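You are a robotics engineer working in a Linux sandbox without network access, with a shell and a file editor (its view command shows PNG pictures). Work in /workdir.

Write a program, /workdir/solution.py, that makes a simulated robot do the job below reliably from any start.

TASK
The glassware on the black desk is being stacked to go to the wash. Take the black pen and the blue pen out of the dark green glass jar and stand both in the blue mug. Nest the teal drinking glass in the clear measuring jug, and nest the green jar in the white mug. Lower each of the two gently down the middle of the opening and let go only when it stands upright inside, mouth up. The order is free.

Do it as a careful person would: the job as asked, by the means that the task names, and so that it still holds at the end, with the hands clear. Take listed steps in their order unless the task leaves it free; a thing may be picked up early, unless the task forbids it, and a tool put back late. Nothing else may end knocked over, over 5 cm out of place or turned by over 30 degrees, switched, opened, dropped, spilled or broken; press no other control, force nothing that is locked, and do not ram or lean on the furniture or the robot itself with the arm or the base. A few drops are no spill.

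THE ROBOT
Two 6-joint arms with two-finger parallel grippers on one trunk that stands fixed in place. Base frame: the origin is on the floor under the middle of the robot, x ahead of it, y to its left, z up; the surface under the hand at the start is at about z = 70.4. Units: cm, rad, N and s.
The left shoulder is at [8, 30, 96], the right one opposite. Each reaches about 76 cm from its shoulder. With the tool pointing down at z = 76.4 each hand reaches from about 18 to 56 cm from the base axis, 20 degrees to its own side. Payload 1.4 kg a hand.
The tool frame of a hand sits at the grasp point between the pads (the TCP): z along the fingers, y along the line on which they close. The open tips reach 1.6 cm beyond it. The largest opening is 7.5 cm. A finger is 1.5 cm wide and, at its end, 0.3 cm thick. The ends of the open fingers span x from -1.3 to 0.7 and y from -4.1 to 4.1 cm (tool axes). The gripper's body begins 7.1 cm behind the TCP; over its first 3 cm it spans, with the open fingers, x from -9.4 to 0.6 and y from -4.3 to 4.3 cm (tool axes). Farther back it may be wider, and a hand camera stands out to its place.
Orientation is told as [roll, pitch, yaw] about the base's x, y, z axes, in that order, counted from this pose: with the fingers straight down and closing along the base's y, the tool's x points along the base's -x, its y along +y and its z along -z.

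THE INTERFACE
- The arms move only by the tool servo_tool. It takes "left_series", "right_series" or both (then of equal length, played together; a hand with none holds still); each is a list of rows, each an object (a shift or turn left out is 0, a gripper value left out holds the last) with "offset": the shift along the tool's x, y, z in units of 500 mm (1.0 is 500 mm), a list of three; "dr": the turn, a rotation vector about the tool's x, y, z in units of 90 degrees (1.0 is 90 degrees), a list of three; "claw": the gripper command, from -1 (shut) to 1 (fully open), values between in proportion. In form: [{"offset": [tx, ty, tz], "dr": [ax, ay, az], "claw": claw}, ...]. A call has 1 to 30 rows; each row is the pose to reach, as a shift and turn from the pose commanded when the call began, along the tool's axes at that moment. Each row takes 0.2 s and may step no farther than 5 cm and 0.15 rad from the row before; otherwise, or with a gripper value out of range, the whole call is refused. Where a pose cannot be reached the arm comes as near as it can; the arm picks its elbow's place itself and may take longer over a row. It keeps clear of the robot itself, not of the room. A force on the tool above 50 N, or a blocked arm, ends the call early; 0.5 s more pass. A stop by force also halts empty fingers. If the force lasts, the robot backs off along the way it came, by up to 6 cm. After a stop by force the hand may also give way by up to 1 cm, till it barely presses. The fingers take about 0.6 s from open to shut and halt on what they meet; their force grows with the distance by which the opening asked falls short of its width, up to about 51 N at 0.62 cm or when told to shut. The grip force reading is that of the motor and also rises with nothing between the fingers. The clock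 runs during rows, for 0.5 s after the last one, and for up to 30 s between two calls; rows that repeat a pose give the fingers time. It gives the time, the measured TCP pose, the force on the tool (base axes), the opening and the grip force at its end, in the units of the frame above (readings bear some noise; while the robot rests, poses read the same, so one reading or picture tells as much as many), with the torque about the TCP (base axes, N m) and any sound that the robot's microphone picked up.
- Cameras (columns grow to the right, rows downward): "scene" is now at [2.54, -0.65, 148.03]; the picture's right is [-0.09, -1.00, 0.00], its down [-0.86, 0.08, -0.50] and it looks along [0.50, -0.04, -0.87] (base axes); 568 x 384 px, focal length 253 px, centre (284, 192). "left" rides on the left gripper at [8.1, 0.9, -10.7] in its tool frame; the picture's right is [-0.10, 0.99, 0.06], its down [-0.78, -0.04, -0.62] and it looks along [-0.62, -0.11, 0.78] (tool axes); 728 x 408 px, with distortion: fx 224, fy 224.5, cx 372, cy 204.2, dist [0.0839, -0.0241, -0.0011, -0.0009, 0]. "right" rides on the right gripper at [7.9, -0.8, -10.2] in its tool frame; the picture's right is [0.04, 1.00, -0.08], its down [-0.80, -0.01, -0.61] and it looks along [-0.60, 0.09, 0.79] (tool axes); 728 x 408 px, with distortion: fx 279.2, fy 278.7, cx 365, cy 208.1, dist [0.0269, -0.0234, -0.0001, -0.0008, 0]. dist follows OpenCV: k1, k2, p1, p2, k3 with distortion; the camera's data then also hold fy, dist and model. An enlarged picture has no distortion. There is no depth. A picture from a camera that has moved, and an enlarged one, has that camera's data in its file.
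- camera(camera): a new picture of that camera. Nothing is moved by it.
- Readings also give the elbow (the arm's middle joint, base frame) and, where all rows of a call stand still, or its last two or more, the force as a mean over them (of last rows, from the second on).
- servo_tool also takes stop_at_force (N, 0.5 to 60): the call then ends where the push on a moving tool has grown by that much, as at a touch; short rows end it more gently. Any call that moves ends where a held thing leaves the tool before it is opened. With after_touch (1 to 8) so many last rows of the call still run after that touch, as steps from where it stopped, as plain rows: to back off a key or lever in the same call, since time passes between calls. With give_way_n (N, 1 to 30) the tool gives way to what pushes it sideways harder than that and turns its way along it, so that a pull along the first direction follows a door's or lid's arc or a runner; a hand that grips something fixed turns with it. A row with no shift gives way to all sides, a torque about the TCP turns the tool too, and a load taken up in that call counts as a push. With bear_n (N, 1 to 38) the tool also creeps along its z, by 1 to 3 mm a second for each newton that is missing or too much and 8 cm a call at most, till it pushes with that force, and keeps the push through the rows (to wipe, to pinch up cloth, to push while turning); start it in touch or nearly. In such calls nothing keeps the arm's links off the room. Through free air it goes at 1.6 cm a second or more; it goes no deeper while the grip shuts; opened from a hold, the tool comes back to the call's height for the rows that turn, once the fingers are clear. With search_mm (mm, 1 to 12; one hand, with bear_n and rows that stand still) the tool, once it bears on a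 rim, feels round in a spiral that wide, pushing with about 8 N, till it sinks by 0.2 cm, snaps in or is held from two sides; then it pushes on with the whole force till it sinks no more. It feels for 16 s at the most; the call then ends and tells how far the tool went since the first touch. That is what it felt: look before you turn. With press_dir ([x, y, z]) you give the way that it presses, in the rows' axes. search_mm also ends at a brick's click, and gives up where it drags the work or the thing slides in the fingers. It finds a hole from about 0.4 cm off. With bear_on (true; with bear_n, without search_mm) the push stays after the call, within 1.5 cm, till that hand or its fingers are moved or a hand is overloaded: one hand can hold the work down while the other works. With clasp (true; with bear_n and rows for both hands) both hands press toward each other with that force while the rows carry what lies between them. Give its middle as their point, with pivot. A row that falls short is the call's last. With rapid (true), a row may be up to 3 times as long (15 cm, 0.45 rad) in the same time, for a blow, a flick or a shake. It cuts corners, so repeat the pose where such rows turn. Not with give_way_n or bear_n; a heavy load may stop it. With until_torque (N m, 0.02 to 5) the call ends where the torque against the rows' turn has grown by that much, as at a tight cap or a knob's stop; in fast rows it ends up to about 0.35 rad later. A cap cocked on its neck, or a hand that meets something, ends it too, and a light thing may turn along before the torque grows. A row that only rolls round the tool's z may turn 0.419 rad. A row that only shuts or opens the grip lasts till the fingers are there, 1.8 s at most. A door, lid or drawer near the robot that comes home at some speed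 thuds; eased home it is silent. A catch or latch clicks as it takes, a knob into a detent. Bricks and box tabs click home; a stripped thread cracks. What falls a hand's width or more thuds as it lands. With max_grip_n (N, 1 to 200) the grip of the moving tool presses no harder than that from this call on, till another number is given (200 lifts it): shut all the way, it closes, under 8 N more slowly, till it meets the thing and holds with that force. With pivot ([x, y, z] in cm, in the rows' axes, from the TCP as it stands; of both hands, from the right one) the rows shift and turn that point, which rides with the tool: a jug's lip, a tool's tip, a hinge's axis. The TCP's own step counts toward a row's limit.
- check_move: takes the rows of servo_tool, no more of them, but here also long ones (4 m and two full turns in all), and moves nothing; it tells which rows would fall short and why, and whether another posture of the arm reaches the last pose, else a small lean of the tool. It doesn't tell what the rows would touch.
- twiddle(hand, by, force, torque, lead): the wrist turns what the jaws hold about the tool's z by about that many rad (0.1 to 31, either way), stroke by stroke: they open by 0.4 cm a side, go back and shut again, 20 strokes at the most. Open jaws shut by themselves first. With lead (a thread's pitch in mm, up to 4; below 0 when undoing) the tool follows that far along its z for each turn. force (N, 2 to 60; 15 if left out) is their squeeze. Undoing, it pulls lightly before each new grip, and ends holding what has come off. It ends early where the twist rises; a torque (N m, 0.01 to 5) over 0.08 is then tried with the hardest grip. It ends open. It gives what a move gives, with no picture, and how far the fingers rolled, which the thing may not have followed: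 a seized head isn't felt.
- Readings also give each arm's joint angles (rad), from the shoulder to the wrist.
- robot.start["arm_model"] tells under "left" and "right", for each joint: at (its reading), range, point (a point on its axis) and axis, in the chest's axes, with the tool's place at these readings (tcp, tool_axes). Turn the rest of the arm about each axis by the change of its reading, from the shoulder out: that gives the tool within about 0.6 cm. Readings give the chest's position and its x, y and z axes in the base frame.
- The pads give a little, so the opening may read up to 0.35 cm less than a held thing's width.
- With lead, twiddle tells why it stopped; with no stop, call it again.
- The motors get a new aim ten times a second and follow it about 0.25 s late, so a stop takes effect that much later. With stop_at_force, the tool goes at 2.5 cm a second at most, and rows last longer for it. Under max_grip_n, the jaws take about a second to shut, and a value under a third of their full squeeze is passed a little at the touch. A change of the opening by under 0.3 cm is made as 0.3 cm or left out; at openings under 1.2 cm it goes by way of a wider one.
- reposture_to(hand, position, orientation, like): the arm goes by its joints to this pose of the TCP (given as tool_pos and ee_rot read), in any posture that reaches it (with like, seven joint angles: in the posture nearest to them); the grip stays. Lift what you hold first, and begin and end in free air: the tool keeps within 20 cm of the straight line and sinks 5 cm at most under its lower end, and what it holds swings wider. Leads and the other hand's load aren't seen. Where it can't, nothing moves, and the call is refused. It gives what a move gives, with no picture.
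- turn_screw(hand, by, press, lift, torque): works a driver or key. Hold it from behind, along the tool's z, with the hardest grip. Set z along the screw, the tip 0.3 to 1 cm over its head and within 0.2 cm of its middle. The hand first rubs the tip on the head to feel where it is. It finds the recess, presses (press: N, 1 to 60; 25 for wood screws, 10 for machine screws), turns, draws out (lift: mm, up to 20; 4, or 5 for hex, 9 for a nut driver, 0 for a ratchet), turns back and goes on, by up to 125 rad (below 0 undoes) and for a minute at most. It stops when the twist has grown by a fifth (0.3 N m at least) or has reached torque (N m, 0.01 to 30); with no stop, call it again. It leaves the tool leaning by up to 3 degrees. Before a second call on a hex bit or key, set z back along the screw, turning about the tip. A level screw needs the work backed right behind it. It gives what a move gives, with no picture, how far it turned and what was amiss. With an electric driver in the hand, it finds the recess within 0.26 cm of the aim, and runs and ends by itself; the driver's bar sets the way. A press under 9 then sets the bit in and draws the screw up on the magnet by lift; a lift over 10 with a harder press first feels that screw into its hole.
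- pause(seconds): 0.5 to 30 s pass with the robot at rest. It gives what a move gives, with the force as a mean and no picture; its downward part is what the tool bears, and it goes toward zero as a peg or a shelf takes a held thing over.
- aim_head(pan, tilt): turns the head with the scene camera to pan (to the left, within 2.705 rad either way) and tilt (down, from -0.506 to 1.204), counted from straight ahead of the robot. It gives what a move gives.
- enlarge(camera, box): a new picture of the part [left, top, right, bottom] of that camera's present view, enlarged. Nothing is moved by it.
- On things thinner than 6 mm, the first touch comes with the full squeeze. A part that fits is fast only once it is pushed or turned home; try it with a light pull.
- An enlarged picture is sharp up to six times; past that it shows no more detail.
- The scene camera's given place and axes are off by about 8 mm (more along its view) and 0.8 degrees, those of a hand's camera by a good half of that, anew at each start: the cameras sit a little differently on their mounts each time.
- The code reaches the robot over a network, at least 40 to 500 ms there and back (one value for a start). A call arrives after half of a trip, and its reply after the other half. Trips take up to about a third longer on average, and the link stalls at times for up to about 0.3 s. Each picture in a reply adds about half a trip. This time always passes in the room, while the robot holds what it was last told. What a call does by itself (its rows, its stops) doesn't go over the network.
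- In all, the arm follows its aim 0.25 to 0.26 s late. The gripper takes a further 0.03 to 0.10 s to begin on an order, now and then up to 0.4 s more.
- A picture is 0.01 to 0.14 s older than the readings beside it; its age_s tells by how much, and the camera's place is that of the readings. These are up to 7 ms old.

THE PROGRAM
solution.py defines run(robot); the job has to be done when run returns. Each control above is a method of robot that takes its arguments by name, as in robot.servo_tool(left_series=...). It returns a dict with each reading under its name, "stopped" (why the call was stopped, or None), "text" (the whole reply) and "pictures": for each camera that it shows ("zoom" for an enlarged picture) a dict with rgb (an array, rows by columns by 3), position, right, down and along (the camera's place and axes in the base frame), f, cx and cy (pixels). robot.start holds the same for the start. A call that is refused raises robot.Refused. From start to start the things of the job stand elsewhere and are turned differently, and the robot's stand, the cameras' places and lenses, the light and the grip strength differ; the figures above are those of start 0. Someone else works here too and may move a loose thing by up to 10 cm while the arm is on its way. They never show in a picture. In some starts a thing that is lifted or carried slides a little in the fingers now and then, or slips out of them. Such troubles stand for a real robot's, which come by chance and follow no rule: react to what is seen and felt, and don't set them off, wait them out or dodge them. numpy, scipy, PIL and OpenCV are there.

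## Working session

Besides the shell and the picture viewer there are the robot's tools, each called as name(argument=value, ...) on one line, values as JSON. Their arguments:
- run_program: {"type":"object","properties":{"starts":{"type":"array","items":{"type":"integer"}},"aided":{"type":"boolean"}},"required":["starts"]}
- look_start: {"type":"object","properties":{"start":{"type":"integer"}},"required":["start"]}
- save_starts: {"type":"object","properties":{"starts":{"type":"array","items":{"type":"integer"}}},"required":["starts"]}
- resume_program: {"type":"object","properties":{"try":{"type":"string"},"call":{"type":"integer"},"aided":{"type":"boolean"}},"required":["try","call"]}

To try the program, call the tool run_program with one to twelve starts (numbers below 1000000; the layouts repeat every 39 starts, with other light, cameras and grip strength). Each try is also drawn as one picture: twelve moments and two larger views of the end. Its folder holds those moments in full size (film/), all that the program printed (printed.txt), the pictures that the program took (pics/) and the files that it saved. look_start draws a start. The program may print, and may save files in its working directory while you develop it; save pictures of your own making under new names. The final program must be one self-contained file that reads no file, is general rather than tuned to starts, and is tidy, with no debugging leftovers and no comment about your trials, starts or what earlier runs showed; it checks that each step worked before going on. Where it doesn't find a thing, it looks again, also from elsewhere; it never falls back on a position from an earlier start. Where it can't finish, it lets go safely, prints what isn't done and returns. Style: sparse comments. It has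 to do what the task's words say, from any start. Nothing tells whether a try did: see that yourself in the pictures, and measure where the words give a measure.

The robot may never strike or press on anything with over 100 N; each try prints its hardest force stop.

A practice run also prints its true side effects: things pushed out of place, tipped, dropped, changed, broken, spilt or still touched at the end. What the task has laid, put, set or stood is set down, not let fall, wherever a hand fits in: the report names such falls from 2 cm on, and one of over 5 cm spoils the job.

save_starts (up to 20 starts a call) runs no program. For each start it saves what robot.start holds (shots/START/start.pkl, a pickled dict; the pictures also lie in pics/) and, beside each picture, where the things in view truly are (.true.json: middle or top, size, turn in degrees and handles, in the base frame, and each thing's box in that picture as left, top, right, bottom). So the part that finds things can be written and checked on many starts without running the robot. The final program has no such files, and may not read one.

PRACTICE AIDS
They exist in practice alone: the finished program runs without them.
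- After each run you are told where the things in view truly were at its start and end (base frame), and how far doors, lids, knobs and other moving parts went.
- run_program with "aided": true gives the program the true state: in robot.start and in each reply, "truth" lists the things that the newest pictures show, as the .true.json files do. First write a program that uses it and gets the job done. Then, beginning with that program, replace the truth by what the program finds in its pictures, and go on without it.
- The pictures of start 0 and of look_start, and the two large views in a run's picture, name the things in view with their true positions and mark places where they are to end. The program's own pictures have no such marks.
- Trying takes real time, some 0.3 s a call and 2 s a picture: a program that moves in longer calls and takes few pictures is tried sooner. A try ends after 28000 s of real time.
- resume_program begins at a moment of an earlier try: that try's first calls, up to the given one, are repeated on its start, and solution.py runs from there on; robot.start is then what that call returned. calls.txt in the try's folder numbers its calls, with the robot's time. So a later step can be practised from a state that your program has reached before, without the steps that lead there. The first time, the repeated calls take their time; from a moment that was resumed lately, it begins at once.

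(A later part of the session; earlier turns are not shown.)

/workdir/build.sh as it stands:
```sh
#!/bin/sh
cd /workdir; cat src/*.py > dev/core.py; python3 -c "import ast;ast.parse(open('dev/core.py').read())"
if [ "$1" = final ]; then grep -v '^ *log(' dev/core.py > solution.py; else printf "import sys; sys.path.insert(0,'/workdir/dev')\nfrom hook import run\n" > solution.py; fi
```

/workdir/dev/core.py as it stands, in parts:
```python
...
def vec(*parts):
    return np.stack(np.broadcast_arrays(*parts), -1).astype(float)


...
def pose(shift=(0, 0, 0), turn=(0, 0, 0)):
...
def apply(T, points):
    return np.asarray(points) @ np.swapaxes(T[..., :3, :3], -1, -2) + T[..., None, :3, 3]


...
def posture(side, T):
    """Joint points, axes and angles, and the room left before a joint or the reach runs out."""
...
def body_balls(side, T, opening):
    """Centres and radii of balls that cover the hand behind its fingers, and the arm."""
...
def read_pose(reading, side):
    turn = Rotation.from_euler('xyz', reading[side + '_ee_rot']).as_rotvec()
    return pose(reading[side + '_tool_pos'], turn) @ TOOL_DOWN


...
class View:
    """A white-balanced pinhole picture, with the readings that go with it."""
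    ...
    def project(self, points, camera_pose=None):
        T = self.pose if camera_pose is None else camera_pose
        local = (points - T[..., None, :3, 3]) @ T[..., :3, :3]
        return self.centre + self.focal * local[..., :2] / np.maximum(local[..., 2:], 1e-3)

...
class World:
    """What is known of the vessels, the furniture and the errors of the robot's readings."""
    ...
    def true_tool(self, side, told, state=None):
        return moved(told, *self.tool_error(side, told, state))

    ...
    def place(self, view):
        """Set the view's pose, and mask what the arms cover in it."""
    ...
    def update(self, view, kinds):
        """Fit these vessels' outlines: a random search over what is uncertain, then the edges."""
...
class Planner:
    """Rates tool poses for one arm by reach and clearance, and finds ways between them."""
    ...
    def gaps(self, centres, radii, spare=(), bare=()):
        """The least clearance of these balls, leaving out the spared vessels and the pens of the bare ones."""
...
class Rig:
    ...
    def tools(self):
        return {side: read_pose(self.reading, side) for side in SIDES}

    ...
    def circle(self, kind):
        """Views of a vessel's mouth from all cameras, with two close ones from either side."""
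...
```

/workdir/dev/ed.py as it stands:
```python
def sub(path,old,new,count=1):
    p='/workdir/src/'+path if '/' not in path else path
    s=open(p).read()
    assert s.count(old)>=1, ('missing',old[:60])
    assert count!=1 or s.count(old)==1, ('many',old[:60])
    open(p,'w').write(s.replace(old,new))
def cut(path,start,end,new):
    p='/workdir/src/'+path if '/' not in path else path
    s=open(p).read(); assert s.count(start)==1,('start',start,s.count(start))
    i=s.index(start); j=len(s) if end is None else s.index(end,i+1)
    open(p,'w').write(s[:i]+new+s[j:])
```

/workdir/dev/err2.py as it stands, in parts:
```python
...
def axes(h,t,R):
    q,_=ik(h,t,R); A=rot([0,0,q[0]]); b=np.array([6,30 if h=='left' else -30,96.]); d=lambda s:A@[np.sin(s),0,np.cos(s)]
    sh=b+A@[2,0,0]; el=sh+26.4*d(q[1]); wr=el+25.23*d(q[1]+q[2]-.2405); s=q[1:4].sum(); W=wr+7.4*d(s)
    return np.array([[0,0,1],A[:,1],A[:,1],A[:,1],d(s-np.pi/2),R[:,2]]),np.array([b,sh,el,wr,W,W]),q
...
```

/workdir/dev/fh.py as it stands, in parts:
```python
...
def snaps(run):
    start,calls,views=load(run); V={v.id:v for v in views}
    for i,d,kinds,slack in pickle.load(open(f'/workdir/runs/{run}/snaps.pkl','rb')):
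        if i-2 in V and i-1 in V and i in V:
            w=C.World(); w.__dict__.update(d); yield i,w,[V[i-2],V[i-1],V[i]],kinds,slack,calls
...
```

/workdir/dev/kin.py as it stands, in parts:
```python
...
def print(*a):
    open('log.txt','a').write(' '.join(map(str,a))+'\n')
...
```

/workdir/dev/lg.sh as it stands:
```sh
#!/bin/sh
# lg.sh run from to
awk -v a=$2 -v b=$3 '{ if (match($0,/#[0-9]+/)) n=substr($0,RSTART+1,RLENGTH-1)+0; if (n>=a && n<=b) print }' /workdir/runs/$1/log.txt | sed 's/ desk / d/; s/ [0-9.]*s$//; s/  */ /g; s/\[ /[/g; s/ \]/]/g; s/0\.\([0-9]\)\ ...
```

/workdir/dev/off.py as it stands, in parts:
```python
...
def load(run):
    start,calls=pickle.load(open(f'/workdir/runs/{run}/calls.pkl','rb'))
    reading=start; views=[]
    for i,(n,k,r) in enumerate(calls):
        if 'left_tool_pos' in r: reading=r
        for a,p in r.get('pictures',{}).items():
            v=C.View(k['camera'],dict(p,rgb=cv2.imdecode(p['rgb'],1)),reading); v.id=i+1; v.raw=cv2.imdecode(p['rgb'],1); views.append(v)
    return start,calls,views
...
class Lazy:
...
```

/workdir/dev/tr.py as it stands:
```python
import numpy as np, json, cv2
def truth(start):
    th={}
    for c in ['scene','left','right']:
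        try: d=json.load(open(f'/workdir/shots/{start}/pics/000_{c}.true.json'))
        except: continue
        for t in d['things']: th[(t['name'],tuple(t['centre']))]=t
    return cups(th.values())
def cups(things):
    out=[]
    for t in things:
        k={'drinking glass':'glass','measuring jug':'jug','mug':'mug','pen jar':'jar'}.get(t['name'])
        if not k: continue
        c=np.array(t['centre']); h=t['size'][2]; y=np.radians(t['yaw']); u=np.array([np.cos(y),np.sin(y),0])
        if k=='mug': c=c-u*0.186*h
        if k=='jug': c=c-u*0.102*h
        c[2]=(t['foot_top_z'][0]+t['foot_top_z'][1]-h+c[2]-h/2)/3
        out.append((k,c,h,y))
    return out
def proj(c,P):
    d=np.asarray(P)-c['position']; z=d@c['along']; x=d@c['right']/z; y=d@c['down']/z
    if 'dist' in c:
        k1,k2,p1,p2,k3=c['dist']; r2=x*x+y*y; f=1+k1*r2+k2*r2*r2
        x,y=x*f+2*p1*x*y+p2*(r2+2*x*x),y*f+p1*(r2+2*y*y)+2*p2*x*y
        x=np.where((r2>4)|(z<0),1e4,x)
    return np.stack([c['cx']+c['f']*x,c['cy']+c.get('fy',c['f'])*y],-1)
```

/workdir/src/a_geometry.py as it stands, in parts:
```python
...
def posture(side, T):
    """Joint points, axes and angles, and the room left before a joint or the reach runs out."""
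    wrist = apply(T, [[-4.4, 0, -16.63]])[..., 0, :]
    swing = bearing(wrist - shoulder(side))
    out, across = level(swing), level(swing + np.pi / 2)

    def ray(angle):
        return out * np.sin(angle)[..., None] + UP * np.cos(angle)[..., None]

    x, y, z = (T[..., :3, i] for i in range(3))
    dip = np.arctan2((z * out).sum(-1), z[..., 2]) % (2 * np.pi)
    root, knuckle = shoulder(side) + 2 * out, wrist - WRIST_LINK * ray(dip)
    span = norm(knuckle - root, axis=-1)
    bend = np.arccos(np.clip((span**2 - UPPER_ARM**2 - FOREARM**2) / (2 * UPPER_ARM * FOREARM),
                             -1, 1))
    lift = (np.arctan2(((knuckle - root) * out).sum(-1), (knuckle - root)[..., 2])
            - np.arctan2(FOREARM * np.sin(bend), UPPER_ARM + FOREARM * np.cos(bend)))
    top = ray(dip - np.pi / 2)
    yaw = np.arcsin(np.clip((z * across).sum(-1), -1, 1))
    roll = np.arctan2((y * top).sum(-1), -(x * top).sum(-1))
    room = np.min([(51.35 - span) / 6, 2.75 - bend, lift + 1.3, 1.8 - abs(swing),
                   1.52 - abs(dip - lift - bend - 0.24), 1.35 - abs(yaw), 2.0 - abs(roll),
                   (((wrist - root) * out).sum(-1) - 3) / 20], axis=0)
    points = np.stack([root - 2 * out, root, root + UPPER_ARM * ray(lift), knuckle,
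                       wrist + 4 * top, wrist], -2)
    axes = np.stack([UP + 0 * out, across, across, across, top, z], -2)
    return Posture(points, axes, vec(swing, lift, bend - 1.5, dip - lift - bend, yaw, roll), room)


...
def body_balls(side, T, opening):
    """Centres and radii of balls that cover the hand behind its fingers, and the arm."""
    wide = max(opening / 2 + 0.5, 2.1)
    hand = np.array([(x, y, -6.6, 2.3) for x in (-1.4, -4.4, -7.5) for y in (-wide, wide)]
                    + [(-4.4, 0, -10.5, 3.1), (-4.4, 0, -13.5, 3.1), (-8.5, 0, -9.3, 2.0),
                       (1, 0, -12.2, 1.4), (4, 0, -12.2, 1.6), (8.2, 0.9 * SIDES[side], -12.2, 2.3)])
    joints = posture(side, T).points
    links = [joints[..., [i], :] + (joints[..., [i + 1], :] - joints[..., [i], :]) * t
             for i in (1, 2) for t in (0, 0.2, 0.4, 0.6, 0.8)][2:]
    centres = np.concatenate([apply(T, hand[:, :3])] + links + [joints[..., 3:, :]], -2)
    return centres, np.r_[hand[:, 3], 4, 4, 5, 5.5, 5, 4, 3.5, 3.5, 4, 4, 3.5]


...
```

View /workdir/runs/024_start22/film.png

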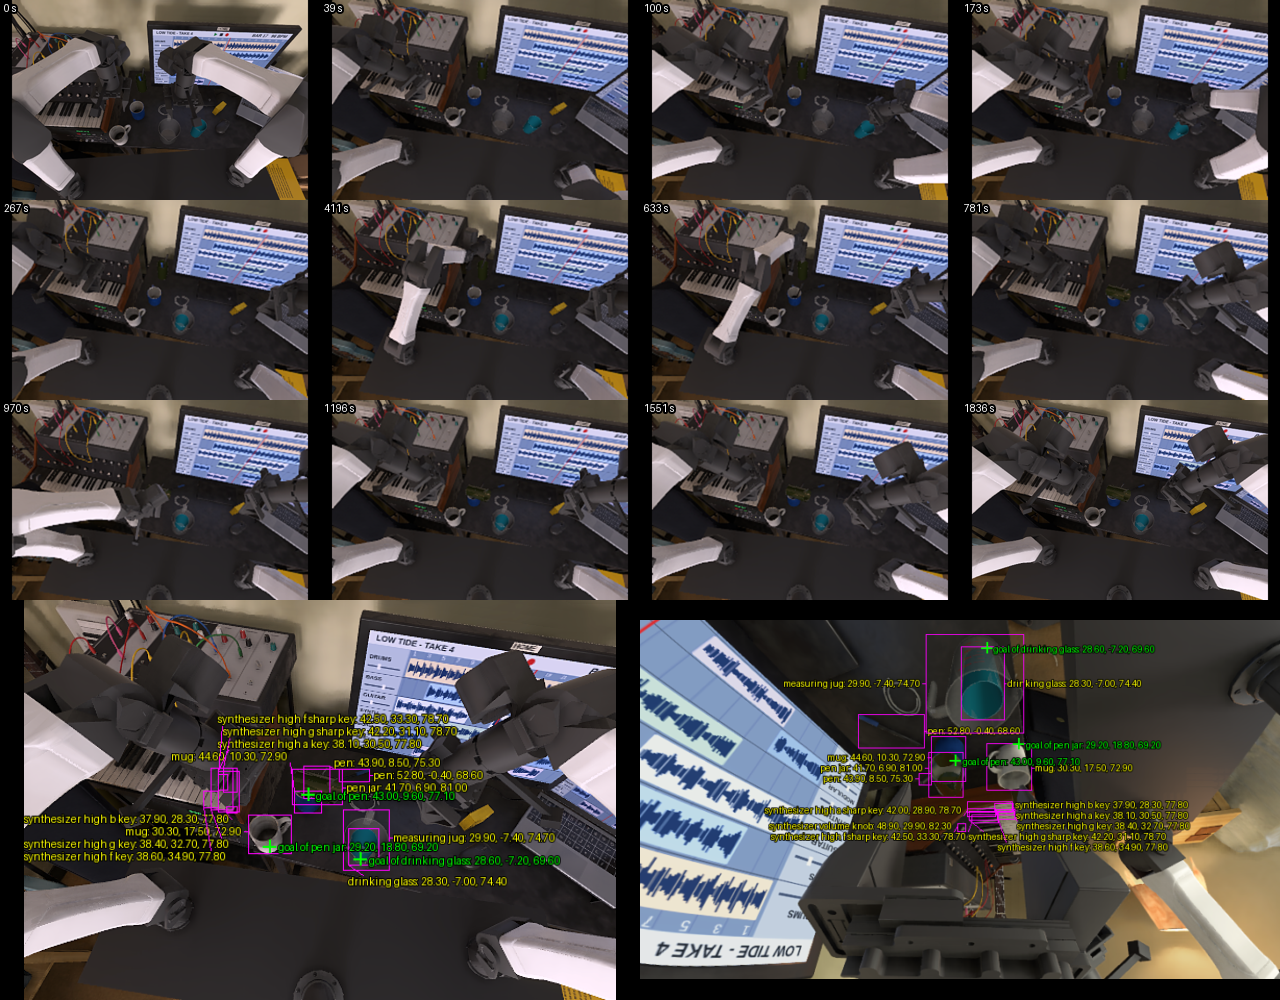

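```bash
cd /workdir; sh dev/lg.sh 024_start22 296 298 220| grep -v nudge; grep SYNTH runs/024_start22/log.txt | cut -c1-80; cat > dev/t1.py <<'E'
from off import *
run='024_start22'
start,calls=pickle.load(open(f'/workdir/runs/{run}/calls.pkl','rb'))
J=pickle.load(open(f'/workdir/runs/{run}/jobs.pkl','rb')); print(list(J)[:12])
for c in (297,319,341,469,491):
    w=C.World(); w.__dict__.update(pickle.loads(J[c])[0]); r=calls[c-1][2]
    T=w.true_tool('left',C.read_pose(r,'left')); ce,ra=C.body_balls('left',T,2.5)
    P=C.Planner(w,'left',C.read_pose(r,'right'),2.5)
    g=P.gaps(ce[:,None],ra[:,None]); size=w.desk/C.SYNTH_DESK
    print(c,T[:3,3],T[:3,2],'elbow',r['left_elbow'],C.posture('left',T).points[2],r['left_joint angles'],r['left_wrist_force'])
    i=g.argsort()[:3]; print('   gaps',i,g[i],(C.apply(C.inv(w.synth),ce[i])/size).round(1).tolist())
print([ (t['name'],t['centre'],t.get('size')) for t in start['truth'] if 'patch' in t['name']])
E
python3 dev/t1.py; ls runs/024_start22/film
```

```text
 obs #296 scene f498 glass:.60/48 blue:.89/56 white:.96/48 jar:.90/48 jug:.46/48 d68.83
 . #296 fallen blue pen 31 49.39075514837304 left [0.06 -0.11 -0.99] None
 route left [26. 26. 106.] [26. 23. 105.] [48. 2. 79.] [50. 4. 74.] head -1.04 pitch 0.13
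!! #297 stopped stopped in row 20 (left hand): the arm was blocked (forearm on something outside); the commanded pose is now the measured one
 . #297 resync [4.03 -0.44 -5.23] [-0.06 -0.08 0.03] 0
>> #297 stopped in row 20 (left hand): the arm was blocked (forearm on something outside); the commanded pose is now the measured one
 . #297 saved job
 route left [46. 5. 80.] [50. -6. 83.] [27. 25. 104.] [27. 26. 106.] head -0.88 pitch 0.61
SYNTH (array([39.19, 28.23, 67.96]), np.float64(-0.11)) 0.8s glass[ 29.96 -23.14
[43, 85, 202, 297, 319, 341, 356, 391, 418, 442, 469, 491]
297 [46.    4.84 79.76] [-0.01 -0.06 -1.  ] elbow [27.3, 16.0, 108.0] [ 27.42  15.79 107.63] [0.581, 1.1, 0.0, 0.859, 1.1, 1.477, -0.41] [0.0, -0.4, 0.4]
   gaps [0 1 2] [1.5  1.5  2.11] [[9.4, -27.6, 20.9], [13.3, -24.9, 20.7], [11.3, -30.4, 21.0]]
319 [47.02  3.1  81.93] [ 0.03 -0.11 -0.99] elbow [27.11, 15.78, 108.21] [ 27.25  15.6  107.7 ] [0.593, 1.093, 0.0, 0.78, 1.114, 1.461, -0.382] [-4.0, 2.6, 0.8]
   gaps [ 0  1 21] [2.34 2.4  3.31] [[10.4, -29.1, 23.4], [14.3, -26.4, 23.2], [17.8, -31.4, 35.3]]
341 [48.8   0.87 80.82] [ 0.16 -0.17 -0.97] elbow [26.4, 15.71, 109.09] [ 26.54  15.5  108.7 ] [0.613, 1.051, 0.0, 0.906, 0.887, 1.484, -0.323] [0.9, -1.7, 1.2]
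   gaps [0 1 5] [3.12 3.22 3.44] [[11.7, -31.1, 22.0], [15.5, -28.1, 22.2], [19.5, -33.4, 23.8]]
469 [47.01  3.36 81.92] [ 0.04 -0.11 -0.99] elbow [26.99, 15.91, 108.38] [ 27.01  15.76 108.26] [0.592, 1.084, 0.0, 0.803, 1.096, 1.464, -0.41] [0.3, 0.1, 2.0]
   gaps [ 0  1 21] [2.42 2.68 3.54] [[10.3, -28.9, 23.4], [14.2, -26.2, 23.3], [17.5, -31.3, 35.4]]
491 [48.65  1.41 78.76] [ 0.17 -0.22 -0.96] elbow [26.21, 16.28, 109.89] [ 26.29  16.16 109.71] [0.595, 1.016, 0.0, 1.063, 0.733, 1.447, -0.353] [-3.1, 1.4, 0.2]
   gaps [11  0  1] [1.5  2.12 2.43] [[6.7, -18.5, 22.9], [11.4, -30.2, 19.7], [15.2, -27.3, 19.9]]
[('orange patch cable source plug', [56.5, 29.5, 102.1], [0.9, 0.9, 2.2])]
00_0s.png
01_39s.png
02_100s.png
03_173s.png
04_267s.png
05_411s.png
06_633s.png
07_781s.png
08_970s.png
09_1196s.png
10_1551s.png
11_1836s.png
```

```bash
cd /workdir; cat dev/mont.py | head -20; cat > dev/t2.py <<'E'
from off import *
run='024_start22'
start,calls=pickle.load(open(f'/workdir/runs/{run}/calls.pkl','rb')); V=Lazy(calls)
J=pickle.load(open(f'/workdir/runs/{run}/jobs.pkl','rb'))
w=C.World(); w.__dict__.update(pickle.loads(J[297])[0]); size=w.desk/C.SYNTH_DESK
ids=[i+1 for i,c in enumerate(calls) if c[0] in('enlarge','camera')]
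ims=[]
for v in [C.View('scene',start['pictures']['scene'],start)]+[V[i] for i in ids if calls[i-1][0]=='camera'][-1:]:
    w.place(v); im=cv2.resize(np.clip(255*(v.image[...,::-1]/255)**.6,0,255).astype(np.uint8),None,fx=2,fy=2)
    for p in C.apply(w.synth,size*np.vstack([C.vec(26,-27.8,np.arange(10,50,2.)),C.vec(26,np.arange(-90,-28,2.),10)])): cv2.circle(im,tuple((2*v.project(p[None])[0]).astype(int)),2,(0,0,255),-1)
    for s in C.SIDES:
        ce,ra=C.body_balls(s,w.true_tool(s,v.tools[s]),7.5); d=C.apply(C.inv(v.pose),ce)[:,2]
        for u,r,dd in list(zip(v.project(ce),ra,d))[12:]: cv2.circle(im,tuple((2*u).astype(int)),int(2*r*v.focal/dd),(0,255,0),1)
    ims.append(im[:520])
cv2.imwrite('/workdir/v/m.png',np.vstack(ims))
E
python3 dev/t2.py
```

```text
import cv2,numpy as np,sys
def mont(ims,cols,out='/workdir/v/m.png',size=None,labels=None):
    ims=[cv2.imread(i) if isinstance(i,str) else i.copy() for i in ims]
    if size: ims=[cv2.resize(i,(int(i.shape[1]*min(size[0]/i.shape[1],size[1]/i.shape[0])),int(i.shape[0]*min(size[0]/i.shape[1],size[1]/i.shape[0]))),interpolation=cv2.INTER_AREA) for i in ims]
    h=max(i.shape[0] for i in ims); w=max(i.shape[1] for i in ims)
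    rows=(len(ims)+cols-1)//cols
    M=np.zeros((rows*h,cols*w,3),np.uint8)
    for k,i in enumerate(ims):
        if i.ndim==2: i=np.dstack([i]*3)
        i=np.ascontiguousarray(i)
        if labels: cv2.putText(i,str(labels[k]),(3,14),0,0.45,(0,255,255),1)
        M[k//cols*h:k//cols*h+i.shape[0],k%cols*w:k%cols*w+i.shape[1]]=i
    cv2.imwrite(out,M)
if __name__=='__main__':
    w=int(sys.argv[2])
    mont(sys.argv[3:],int(sys.argv[1]),size=(w,w) if w else None,labels=[a.split('/')[-1][:-4] for a in sys.argv[3:]])
```

View /workdir/v/m.png

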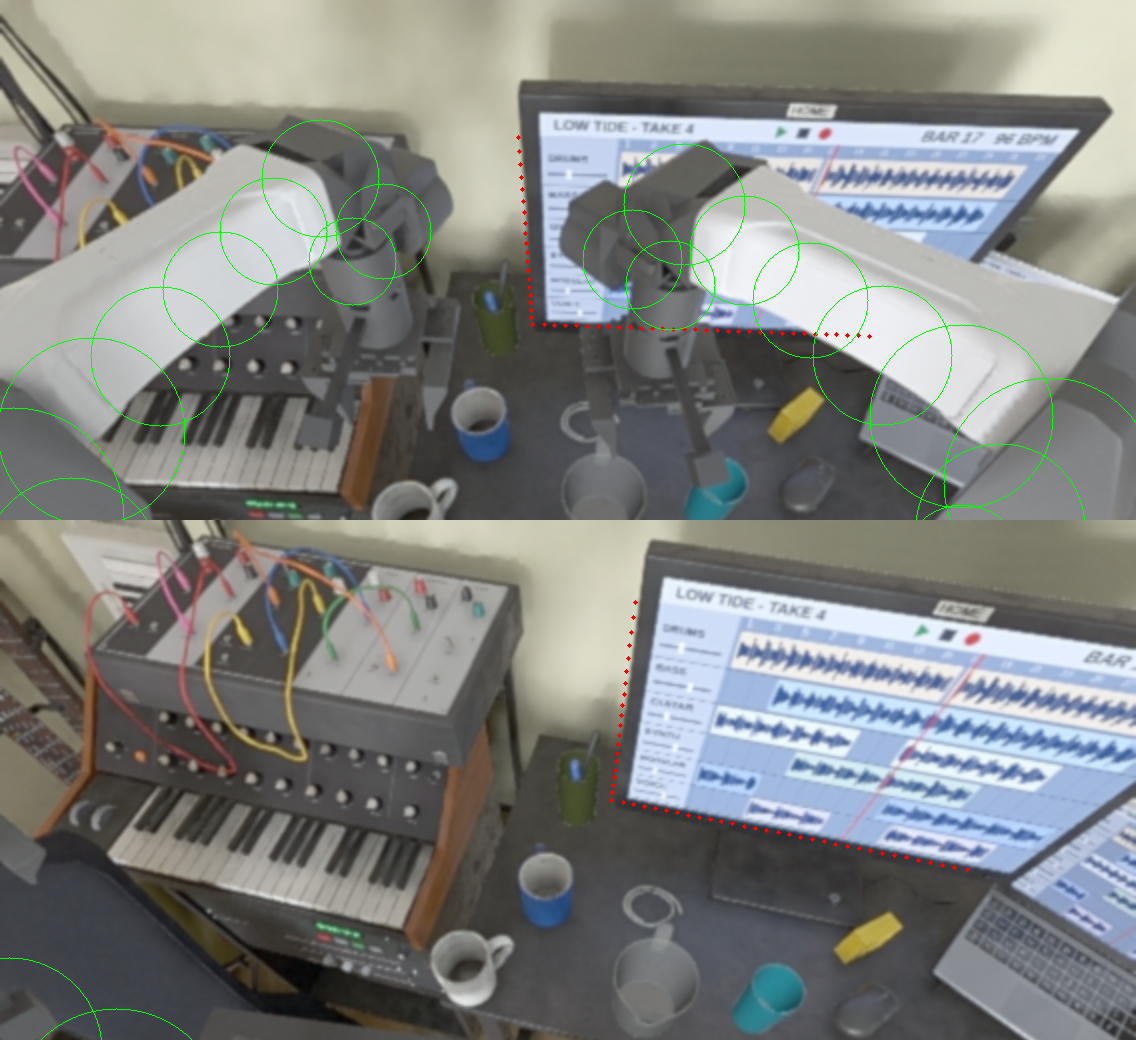

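```bash
cd /workdir; cat > dev/t1.py <<'E'
from off import *
run='024_start22'
start,calls=pickle.load(open(f'/workdir/runs/{run}/calls.pkl','rb'))
J=pickle.load(open(f'/workdir/runs/{run}/jobs.pkl','rb'))
for c,row in ((297,20),(319,22),(341,21),(469,21),(491,19)):
    w=C.World(); w.__dict__.update(pickle.loads(J[c])[0]); r=calls[c-1][2]; size=w.desk/C.SYNTH_DESK
    prev=next(x[2] for x in calls[c-2::-1] if 'left_tool_pos' in x[2]); T0=C.read_pose(prev,'left')
    rows=calls[c-1][1]['left_series']; T=np.array([T0@C.pose(np.multiply(q['offset'],50),np.multiply(q['dr'],np.pi/2)) for q in rows]+[C.read_pose(r,'left')])
    T=w.true_tool('left',T); ce,ra=C.body_balls('left',T,2.5); loc=C.apply(C.inv(w.synth),ce[:,21])
    print(c,len(rows),'gap21',(26*size-loc[:,0]-4)[row-8:row].round(1),'now',(26*size-loc[-1,0]-4).round(1),'y',(loc[row-1,1]/size).round(), 'room',C.posture('left',T).room[row-3:row])
print(calls[296][2]['text'][:400])
E
python3 dev/t1.py; python3 dev/mont.py 2 0 runs/024_start22/film/06_633s.png runs/024_start22/film/08_970s.png
```

```text
297 20 gap21 [11.6  9.7  7.8  5.9  4.   2.5  1.5  1.1] now 3.7 y -29.0 room [0.44 0.31 0.24]
319 22 gap21 [6.9 5.7 4.5 3.3 2.1 1.2 0.6 0.4] now 3.3 y -29.0 room [0.27 0.21 0.17]
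341 23 gap21 [10.9  8.8  6.9  5.7  4.5  3.3  2.   1.1] now 3.6 y -30.0 room [0.41 0.34 0.27]
469 21 gap21 [6.6 5.5 4.5 3.5 2.4 1.7 1.2 0.9] now 3.5 y -28.0 room [0.34 0.3  0.27]
491 20 gap21 [12.3 10.4  8.5  6.7  4.9  3.2  1.9  1. ] now 4.1 y -29.0 room [0.6  0.43 0.31]
clock: 495.4
left_tool_pos: [46.59, 3.54, 79.86]
left_ee_rot: [-0.052, -0.114, -0.993]
left_wrist_force: [0.0, -0.4, 0.4]
left_wrist_torque: [0.02, 0.04, -0.04]
left_grip_width: 2.39
left_grip_force: 0.0
left_joint angles: [0.581, 1.1, 0.0, 0.859, 1.1, 1.477, -0.41]
left_elbow: [27.3, 16.0, 108.0]
right_tool_pos: [26.18, -21.77, 105.9]
right_ee_rot: [-0.03, -0.518, 0.922]
right_wrist_force: [-0.1,
```

View /workdir/v/m.png

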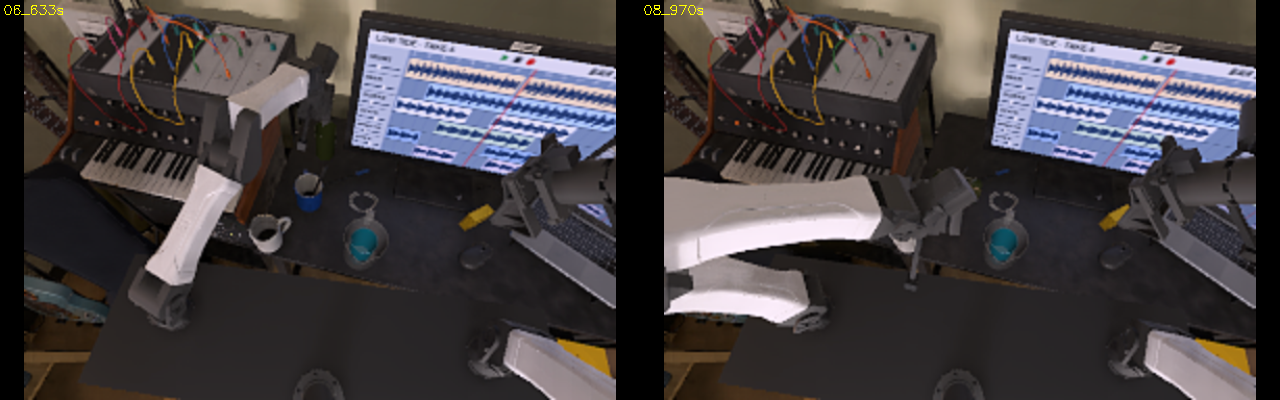

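```bash
cd /workdir; cat dev/feas.py | head -40; cat > dev/t1.py <<'E'
from off import *
import glob,os
for d in sorted(glob.glob('/workdir/runs/01[789]*')+glob.glob('/workdir/runs/020*')):
    if not os.path.exists(d+'/snaps.pkl'): continue
    start,calls=pickle.load(open(d+'/calls.pkl','rb')); S=pickle.load(open(d+'/snaps.pkl','rb'))
    w=C.World(); w.__dict__.update(S[-1][1]); w.known=[]; out=[]
    for s in C.SIDES:
        T=w.true_tool(s,np.array([C.read_pose(c[2],s) for c in calls[20:] if 'left_tool_pos' in c[2]]))
        p=C.posture(s,T); P=C.Planner(w,s,T[0],2.5)
        out+=[P.gaps((p.points[:,5]+k*p.axes[:,4])[:,None],np.array([r])).min().round(1) for k,r in((4,4),(7,4.3))]
    print(d[-11:],*out,end=' | ')
E
export OMP_NUM_THREADS=1 OPENBLAS_NUM_THREADS=1; python3 dev/t1.py
```

```text
import sys,numpy as np,time,re,glob,pickle
import core as C
from cal import named
from sv import kframe
np.set_printoptions(precision=2,suppress=True,linewidth=200)
OUT=[]
C.log=lambda *a:OUT.append(a)
def world(s):
    w=C.World()
    for f in sorted(glob.glob('/workdir/runs/*_start*/log.txt'))[::-1]:
        if int(re.search(r'start(\d+)',f)[1])%39==s and kframe(s) is None:
            l=[x for x in open(f) if x.startswith('SYNTH (')]
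            if l:
                v=[np.array(x.replace(',',' ').split(),float) for x in re.findall(r'\[(.*?)\]',l[0])]; K=v[0]; yaw=float(re.search(r'float64\((.*?)\)',l[0])[1]); break
    else: K,yaw=kframe(s)
    N=named(s); w.state[w.at['desk']]=N[0][1][2]
    for k,p,h in N: w.put(k,[p[0],p[1],0,0,0,h],[0]*6); w.known.append(k)
    w.synth=C.pose((K[0],K[1],w.desk),(0,0,yaw))
    return w
class Stub:
    def __init__(s,w): s.world=w; s.loads=dict(left=None,right=None)
    def planner(s,side,opening=None,laden=True): return C.Planner(s.world,side,C.tool_pose(C.perch(C.other(side)),0,.6),opening or 1,s.loads[side] if laden else None)
def job(s):
    j=C.Job.__new__(C.Job); j.world=world(s); j.rig=Stub(j.world); return j
if __name__=='__main__':
  for s in (map(int,sys.argv[2:]) if sys.argv[2:] else range(39)):
    try: j=job(s); w=j.world; assert len(w.known)==5
    except Exception as e: print(s,'no truth'); continue
    line=f'{s:2d}'; t=time.time()
    def ves(kind):
        OUT.clear(); c,side,tool=j.vessel_grasp(kind); o=[o for o in OUT if o[2]==side][0]
        return ' | %s %s %3.0f p%.2f d%.1f o%.1f'%(kind[0],side[0],c,o[4],o[6],o[7])
    line+=ves('glass')
    if sys.argv[1]=='v': print(line+ves('jar')); continue
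    L,r=w.pen_size(); f=w.seat('jar'); u=C.unit((f-C.shoulder(min(C.SIDES,key=lambda s:C.norm(f-C.shoulder(s)))))*(1,1,0)); n=np.cross(C.UP,u)
    w.pens={'blue pen':np.array([f,f+L*C.UP])+1.5*u+1.3*n,'black pen':np.array([f-2*u,f-2*u+L*C.unit(C.UP+.38*u)])-.5*n}
    for name in C.PENS:
        OUT.clear()
        (c,pull),side=min(((j.pen_grasp(side,name),side) for side in C.SIDES),key=lambda o:o[0][0]); o=[o[4] for o in OUT if o[2]==side][0]
        line+=f' | {side[0]} {c:3.0f} p{o[1]:.1f} t{o[3]:.1f}'
017_start11 3.7 4.1 27.2 28.5 | 017_start30 5.2 3.5 25.6 24.6 | /018_start1 3.2 2.6 16.8 15.4 | 018_start17 4.9 4.6 14.7 14.5 | 018_start21 27.2 28.7 6.8 4.8 | 018_start36 4.2 4.1 15.2 13.7 | /018_start8 7.2 5.9 11.3 9.8 | /018_start9 2.4 2.1 20.7 17.6 | 020_start12 3.1 3.4 20.2 19.2 | 020_start13 1.8 2.3 22.0 20.9 | 020_start14 3.9 3.8 17.5 14.4 | /020_start4 3.6 1.9 9.2 7.5 | /020_start5 3.5 2.0 10.4 7.3 | /020_start7 1.9 2.0 22.3 19.3 | 
```

```bash
cd /workdir; export OMP_NUM_THREADS=1 OPENBLAS_NUM_THREADS=1; cat > /tmp/e.py <<'E'
import sys; sys.path.insert(0,'/workdir/dev')
from ed import *
sub('a_geometry.py',"wrist + 4 * top, wrist]","wrist + 6.5 * top, wrist]")
sub('a_geometry.py',"3.5, 3.5, 4, 4, 3.5]","3.5, 3.5, 4, 4.7, 3.5]")
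E
python3 /tmp/e.py; sh build.sh; cd dev; (python3 feas.py p $(seq 0 19) > /tmp/a & python3 feas.py p $(seq 20 38) > /tmp/b; wait); cat /tmp/a /tmp/b | cut -c1-130
```

```text
 0 | g r   2 p0.35 d2.4 o0.0 | l  49 p1.3 t0.0 put   5 l0.2 | l  30 p1.6 t0.1 put  20 l0.5 | j l  12 p1.00 d2.4 o0.0
 1 | g l   3 p0.45 d2.4 o0.0 | l  31 p1.4 t0.1 put   5 l0.2 | l  38 p1.6 t0.3 put  20 l0.5 | j l  23 p1.10 d2.4 o0.0
 2 | g r   2 p0.35 d2.4 o0.0 | l  16 p0.8 t0.0 put   7 l0.2 | r  23 p1.2 t0.1 put  13 l0.2 | j l   6 p0.70 d2.4 o0.0
 3 | g r   1 p0.35 d2.4 o0.0 | l  75 p1.2 t0.1 put   6 l0.2 | l  29 p1.2 t0.1 put   8 l0.2 | j l  10 p0.60 d2.4 o0.0
 4 | g r   4 p0.55 d2.4 o0.0 | l  36 p1.3 t0.1 put   7 l0.2 | r  39 p1.5 t0.3 put  12 l0.2 | j l  16 p1.05 d2.4 o0.0
 5 | g r   2 p0.35 d2.4 o0.0 | r  42 p1.0 t0.3 put   7 l0.2 | l  23 p1.3 t0.0 put   7 l0.2 | j l   8 p0.55 d2.4 o0.0
 6 | g r   7 p0.65 d2.0 o0.0 | l  20 p1.5 t0.1 put   8 l0.2 | l 343 p1.9 t0.5 put  43 l0.5 | j l  55 p1.30 d2.4 o0.0
 7 | g r   2 p0.45 d2.4 o0.0 | l  36 p1.2 t0.1 put   5 l0.2 | l  29 p1.6 t0.3 put  21 l0.5 | j l  15 p1.00 d2.4 o0.0
 8 | g r   6 p0.60 d2.4 o0.0 | l  34 p1.3 t0.1 put   7 l0.2 | r  62 p1.6 t0.5 put  27 l0.3 | j r  33 p1.20 d2.4 o0.0
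9 no truth
10 | g r   3 p0.50 d2.4 o0.0 | l  29 p1.3 t0.1 put   5 l0.2 | l  88 p1.8 t0.3 put  49 l0.5 | j l  39 p1.10 d2.4 o0.0
11 | g l  53 p1.00 d1.2 o0.5 | l  23 p0.8 t0.1 put   5 l0.2 | l  34 p1.4 t0.1 put  11 l0.2 | j l  12 p0.70 d2.4 o0.0
12 | g r   1 p0.35 d2.4 o0.0 | l  26 p1.0 t0.0 put   5 l0.2 | l  22 p1.1 t0.1 put   6 l0.2 | j l   3 p0.55 d2.4 o0.0
13 | g r   2 p0.35 d2.4 o0.0 | l  21 p1.3 t0.0 put   5 l0.2 | l  15 p1.3 t0.1 put   6 l0.2 | j l   8 p0.60 d2.4 o0.0
14 | g r   2 p0.35 d2.4 o0.0 | l  44 p1.3 t0.0 put   5 l0.2 | l  67 p1.7 t0.1 put  27 l0.5 | j l  19 p1.10 d2.4 o0.0
15 | g r   2 p0.35 d2.4 o0.0 | l  47 p1.0 t0.1 put  10 l0.2 | l  26 p1.1 t0.1 put  12 l0.2 | j l  12 p0.55 d2.4 o0.0
16 | g l  10 p0.70 d2.0 o0.0 | l  44 p1.1 t0.1 put   5 l0.2 | l  24 p1.1 t0.3 put   7 l0.2 | j l   1 p0.45 d2.4 o0.0
17 | g r   2 p0.35 d2.4 o0.0 | l  50 p1.1 t0.1 put   6 l0.2 | l  22 p0.9 t0.1 put   6 l0.2 | j l   2 p0.30 d2.4 o0.0
18 | g r   3 p0.50 d2.4 o0.0 | l  23 p1.0 t0.0 put   5 l0.2 | l  25 p1.4 t0.3 put   7 l0.2 | j l   8 p0.80 d2.4 o0.0
19 | g r   1 p0.35 d2.4 o0.0 | l  66 p1.2 t0.1 put   5 l0.2 | l  33 p1.4 t0.1 put  12 l0.2 | j l  13 p0.80 d2.4 o0.0
20 no truth
21 | g r   3 p0.45 d2.4 o0.0 | r  27 p1.2 t0.1 put   5 l0.2 | r 305 p1.7 t0.5 put  25 l0.5 | j r  12 p0.95 d2.4 o0.0
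22 | g r   2 p0.30 d2.4 o0.0 | l  32 p0.7 t0.1 put   5 l0.2 | l  35 p1.4 t0.0 put   7 l0.2 | j l  11 p0.60 d2.4 o0.0
23 | g r   1 p0.35 d2.4 o0.0 | l  67 p1.1 t0.1 put  11 l0.2 | l 276 p1.4 t0.3 put  23 l0.5 | j l  15 p0.65 d2.4 o0.0
24 | g r   2 p0.35 d2.4 o0.0 | l  29 p0.9 t0.0 put   5 l0.2 | l 298 p1.4 t0.3 put  22 l0.2 | j l  20 p0.90 d2.4 o0.0
25 | g r   2 p0.40 d2.4 o0.0 | l  34 p1.0 t0.1 put   5 l0.2 | l  70 p1.5 t0.1 put  24 l0.2 | j l  22 p0.90 d2.4 o0.0
26 | g l   1 p0.40 d2.4 o0.0 | l  31 p0.9 t0.0 put   6 l0.2 | l  66 p1.2 t0.1 put  12 l0.2 | j l  22 p0.35 d2.4 o0.0
27 | g r   3 p0.50 d2.4 o0.0 | l  25 p1.3 t0.1 put   5 l0.2 | l  46 p1.7 t0.3 put  28 l0.5 | j l  23 p1.10 d2.4 o0.0
28 | g r   1 p0.35 d2.4 o0.0 | r  63 p1.3 t0.1 put   7 l0.2 | l  37 p1.3 t0.0 put  17 l0.2 | j l  14 p0.55 d2.4 o0.0
29 | g r   2 p0.35 d2.4 o0.0 | l  48 p1.2 t0.1 put   5 l0.2 | l  90 p1.8 t0.1 put  46 l0.5 | j l  28 p1.05 d2.4 o0.0
30 | g r  93 p1.05 d1.2 o0.8 | l  30 p1.2 t0.0 put   5 l0.2 | l  25 p1.2 t0.3 put   9 l0.2 | j l   6 p0.65 d2.4 o0.0
31 | g r   2 p0.35 d2.4 o0.0 | r  41 p1.2 t0.0 put   5 l0.2 | l  56 p1.4 t0.1 put  20 l0.2 | j l   9 p0.85 d2.4 o0.0
32 | g r   2 p0.45 d2.4 o0.0 | l  18 p1.2 t0.1 put   5 l0.2 | l  54 p1.7 t0.3 put  30 l0.5 | j l  25 p1.05 d2.4 o0.0
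33 | g r   1 p0.35 d2.4 o0.0 | l  61 p1.1 t0.0 put   5 l0.2 | l  54 p1.6 t0.1 put  20 l0.5 | j l  21 p0.95 d2.4 o0.0
34 | g r   2 p0.40 d2.4 o0.0 | l  44 p1.1 t0.1 put   5 l0.2 | l  56 p1.6 t0.3 put  26 l0.5 | j l  22 p0.95 d2.4 o0.0
35 | g l   2 p0.35 d2.4 o0.0 | l  43 p1.0 t0.0 put   5 l0.2 | l  14 p0.8 t0.1 put   6 l0.2 | j l   5 p0.65 d2.4 o0.0
36 | g r   4 p0.55 d2.4 o0.0 | l  30 p1.4 t0.1 put   5 l0.2 | l 552 p1.9 t0.5 put  50 l0.5 | j l  49 p1.25 d2.4 o0.0
37 | g r   2 p0.40 d2.4 o0.0 | l  48 p1.2 t0.1 put   5 l0.2 | l  44 p1.7 t0.3 put  24 l0.5 | j l  21 p1.10 d2.4 o0.0
38 | g r   1 p0.35 d2.4 o0.0 | l  68 p1.1 t0.1 put   8 l0.2 | l 286 p1.5 t0.1 put  50 l0.5 | j l  41 p0.95 d2.4 o0.0
```

```bash
cd /workdir; sh dev/lg.sh 024_start24 282 300 230| grep -e 'pen #' -e 'scene'; sh dev/lg.sh 024_start24 464 503 200| grep -v -e nudge -e 'obs #' -e descend; sh dev/lg.sh 024_start24 606 617 170 | grep -v nudge
```

```text
 obs #282 scene f612 glass:.48/48 blue:.84/56 white:.98/48 jar:.90/40 jug:.67/48 d69.56
 pen #282 blue pen 1.05 [29.91 32.49 70.03 28.28 47.07 70.03] lean 90 [(5.0, 19), (0.0, 0), (-0.3, 25)]
 obs #285 scene f1212 glass:.87/15 blue:.84/56 white:1.00/18 jar:.90/40 jug:.38/13 d69.57
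 pen #285 blue pen 0.04 [56.38 17.66 70.55 56.53 14.98 84.98] lean 11 [(2.0, 19), (-1.3, 15), (2.6, 20), (1.2, 19), (-0.3, 17)]
 pen #285 black pen 0.36 [57.16 17.85 70.55 55.1 15.01 84.8] lean 14 [(12.0, 19), (-0.2, 15), (6.1, 20), (5.2, 19), (11.2, 17)]
 obs #294 scene f1212 blue:.82/38 jar:.95/40 d69.58
 pen #294 blue pen -0.36 [68.95 18.37 70.47 64.15 14.65 83.83] lean 24 [(-4.1, 10), (-3.7, 10), (-3.7, 10), (-3.7, 10), (-3.9, 10)]
 grip #464 left 0 -> 6.46 25.8
 . #464 lay 1 39390.640493980856 [71.03 21.45 72.82 82.44 24.14 73.09]
 route left [77. 23. 74.] [76. 23. 75.] [77. 22. 78.] [77. 23. 76.] head 0.22 pitch 1.03
 grip #476 left 7.95 -> 7.5 0.0
>> #477 no clear way for the left arm
 . #477 saved job
 route left [72. 23. 81.] [58. 16. 86.] [29. 33. 102.] [27. 32. 106.] head -0.28 pitch 0.49
 route right [30. -25. 106.] [29. -26. 106.] [28. -27. 106.] [27. -28. 106.] head 0.82 pitch 0.71
 . #487 confirm ['jar'] 0 (np.float64(-0.5310344827586206), ['jar'])
 . #487 confirm ['jar'] 0.5 (np.float64(0.45965517241379306), [])
 . #487 confirm ['jar'] 1 (np.float64(-0.6048275862068966), ['jar'])
 route right [27. -28. 106.] [28. -27. 106.] [29. -26. 106.] [31. -25. 106.] head 1.06 pitch 0.62
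 . #489 fallen jar 6 87.0846566384579 left [0.86 -0.09 -0.5] None
 route left [27. 32. 106.] [44. 25. 99.] [64. 19. 91.] [71. 23. 77.] head 0.18 pitch 1.05
>> #491 the left arm fell short
 . #491 saved job
 route left [72. 23. 81.] [49. 13. 95.] [47. 20. 98.] [27. 32. 106.] head -0.38 pitch 0.50
 route right [30. -25. 106.] [31. -27. 106.] [31. -28. 106.] [31. -30. 106.] head 0.90 pitch 0.71
 . #501 confirm ['jar'] 0 (np.float64(-0.6571428571428571), ['jar'])
 . #501 confirm ['jar'] 0.5 (np.float64(-0.6871428571428572), ['jar'])
 . #501 confirm ['jar'] 1 (np.float64(-0.7053900709219858), ['jar'])
 cand #502 jar []
 cand #502 jar []
 . #502 refind jar [0.0] [71.56 21.33 72.85 83.01 23.72 73.48]
 cand #503 jar []
 cand #503 jar []
 . #503 refind jar [0.0] [71.56 21.33 72.85 83.01 23.72 73.48]
 . #606 descend [0.26 -0.09 0.21] [0.43 -0.1 0.69] [0.8, -0.3, 0.7]
 . #607 descend [0.24 -0.15 0.52] [0.69 -0.25 1.31] [6.3, -0.9, 4.5]
 . #608 descend [0.24 -0.08 0.5] [0.97 -0.34 1.85] [-0.3, -0.2, 6.4]
 grip #610 left 0 -> 0.98 33.1
 obs #613 scene f1207 glass:1.00/8 blue:1.00/12 jar:.42/12 d69.62
 obs #614 right f1267 glass:.79/14 white:1.00/16 jar:.29/34 jug:.79/14 d69.62 [0.1 -0. 0.8 -0.5 -1. 0.1]
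 obs #615 left f240 glass:.88/34 blue:.67/27 jug:.59/27 d69.62 [0.6 0.7 0.3 0.3 -0.2 -0.2]
 pen #613 black pen 0.44 [64.16 20.26 70.6 56.68 20.64 83.19] lean 31 [(0.0, 0), (0.0, 0), (3.1, 4)]
 . #615 plan jar left 17.0 0.85 1 2.4 0.0
 . #615 plan jar right 3514.6 1.4 -1 2.4 0.0
 . #615 stand 35.5 0.24 0.0 0.48
 route left [55. 11. 77.] [57. 9. 82.] [52. 24. 99.] [65. 21. 94.] head 0.08 pitch 1.29
!! #616 stopped stopped in row 1 (left hand): the held thing left the tool; the commanded pose is now the measured one
 . #616 resync [9.94 10.36 17.39] [-0.49 -1.02 0.93] 0
>> #616 stopped in row 1 (left hand): the held thing left the tool; the commanded pose is now the measured one
 . #616 saved job
 grip #617 left 0 -> 0.0 13.7
```

```bash
cd /workdir; cat > dev/tl.py <<'E'
"""timeline of true places: tl.py run [names]"""
import sys,pickle,numpy as np
start,calls=pickle.load(open(f'/workdir/runs/{sys.argv[1]}/calls.pkl','rb')); names=sys.argv[2:] or ['mug','measuring jug']; seen=[]
for i,c in enumerate(calls):
    if not c[2].get('pictures'): continue
    for t in c[2].get('truth',[]):
        if t['name'] in names:
            p=np.r_[t['centre'],t.get('yaw',0)/15]
            if not any(n==t['name'] and np.linalg.norm(p-q)<.5 for n,q in seen): seen.append((t['name'],p)); print(i+1,t['name'],t['centre'],t.get('yaw'),t.get('tilt'))
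E
python3 dev/tl.py 024_start24; sh dev/lg.sh 024_start24 440 446 200| grep -v -e nudge
```

```text
6 mug [55.4, 17.3, 74.0] -84.0 0
6 measuring jug [43.5, -1.9, 76.8] -94.0 0
6 mug [40.7, 24.5, 74.0] 27.0 0
447 mug [56.0, 17.7, 74.0] -86.0 0
482 mug [60.6, 20.2, 74.0] -45.0 0
496 mug [63.2, 20.1, 74.0] -44.0 0
689 mug [64.0, 19.9, 74.0] -44.0 0
 obs #440 scene f1212 blue:.81/32 jar:.77/48 d69.63
 obs #441 right f1329 glass:1.00/11 blue:.88/34 jar:.42/40 jug:.92/13 d69.63 [-0.8 0.9 -0.1 -0.7 -0.3 0.4]
 obs #442 left f1385 blue:.81/36 jar:.60/48 d69.63 [-0.5 0.2 -0.8 -0.1 -0.8 -0.5]
 . #442 confirm ['jar'] 0 (np.float64(0.6058394160583942), [])
 obs #440 scene f1212 blue:.81/32 jar:.83/48 d69.63
 obs #441 right f1329 glass:1.00/11 blue:.88/34 jar:.47/40 jug:.85/13 d69.63 [-0.9 1.1 -0.1 -0.7 -0.4 0.3]
 obs #442 left f1385 blue:.83/36 jar:.58/48 d69.63 [-0.7 0.3 -1. -0. -0.9 -0.6]
 . #442 confirm ['jar'] 0.5 (np.float64(0.6050364963503649), [])
 obs #440 scene f1212 blue:.81/32 jar:.85/48 d69.63
 obs #441 right f1329 glass:1.00/11 blue:.88/34 jar:.47/40 jug:.77/13 d69.63 [-0.9 1.3 -0.2 -0.8 -0.4 0.3]
 obs #442 left f1385 blue:.89/36 jar:.58/48 d69.63 [-0.7 0.3 -1.5 -0.2 -1.1 -0.5]
 . #442 confirm ['jar'] 1 (np.float64(0.5823357664233577), [])
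 route right [25. -14. 106.] [27. -17. 106.] [29. -21. 106.] [31. -25. 106.] head 1.06 pitch 0.62
 obs #444 scene f570 glass:.60/48 blue:.70/56 white:.98/48 jar:.75/48 jug:.67/48 d69.63
 . #444 fallen jar 31 108.70373434195473 left [0.86 -0.04 -0.5] None
 route left [26. 32. 106.] [60. 16. 95.] [70. 23. 77.] [71. 23. 77.] head 0.23 pitch 1.04
 settled #446 left [0.09 0.12 0.24] [0.1 -0. 0.1] F [10.6, -1.1, -5.4]
```

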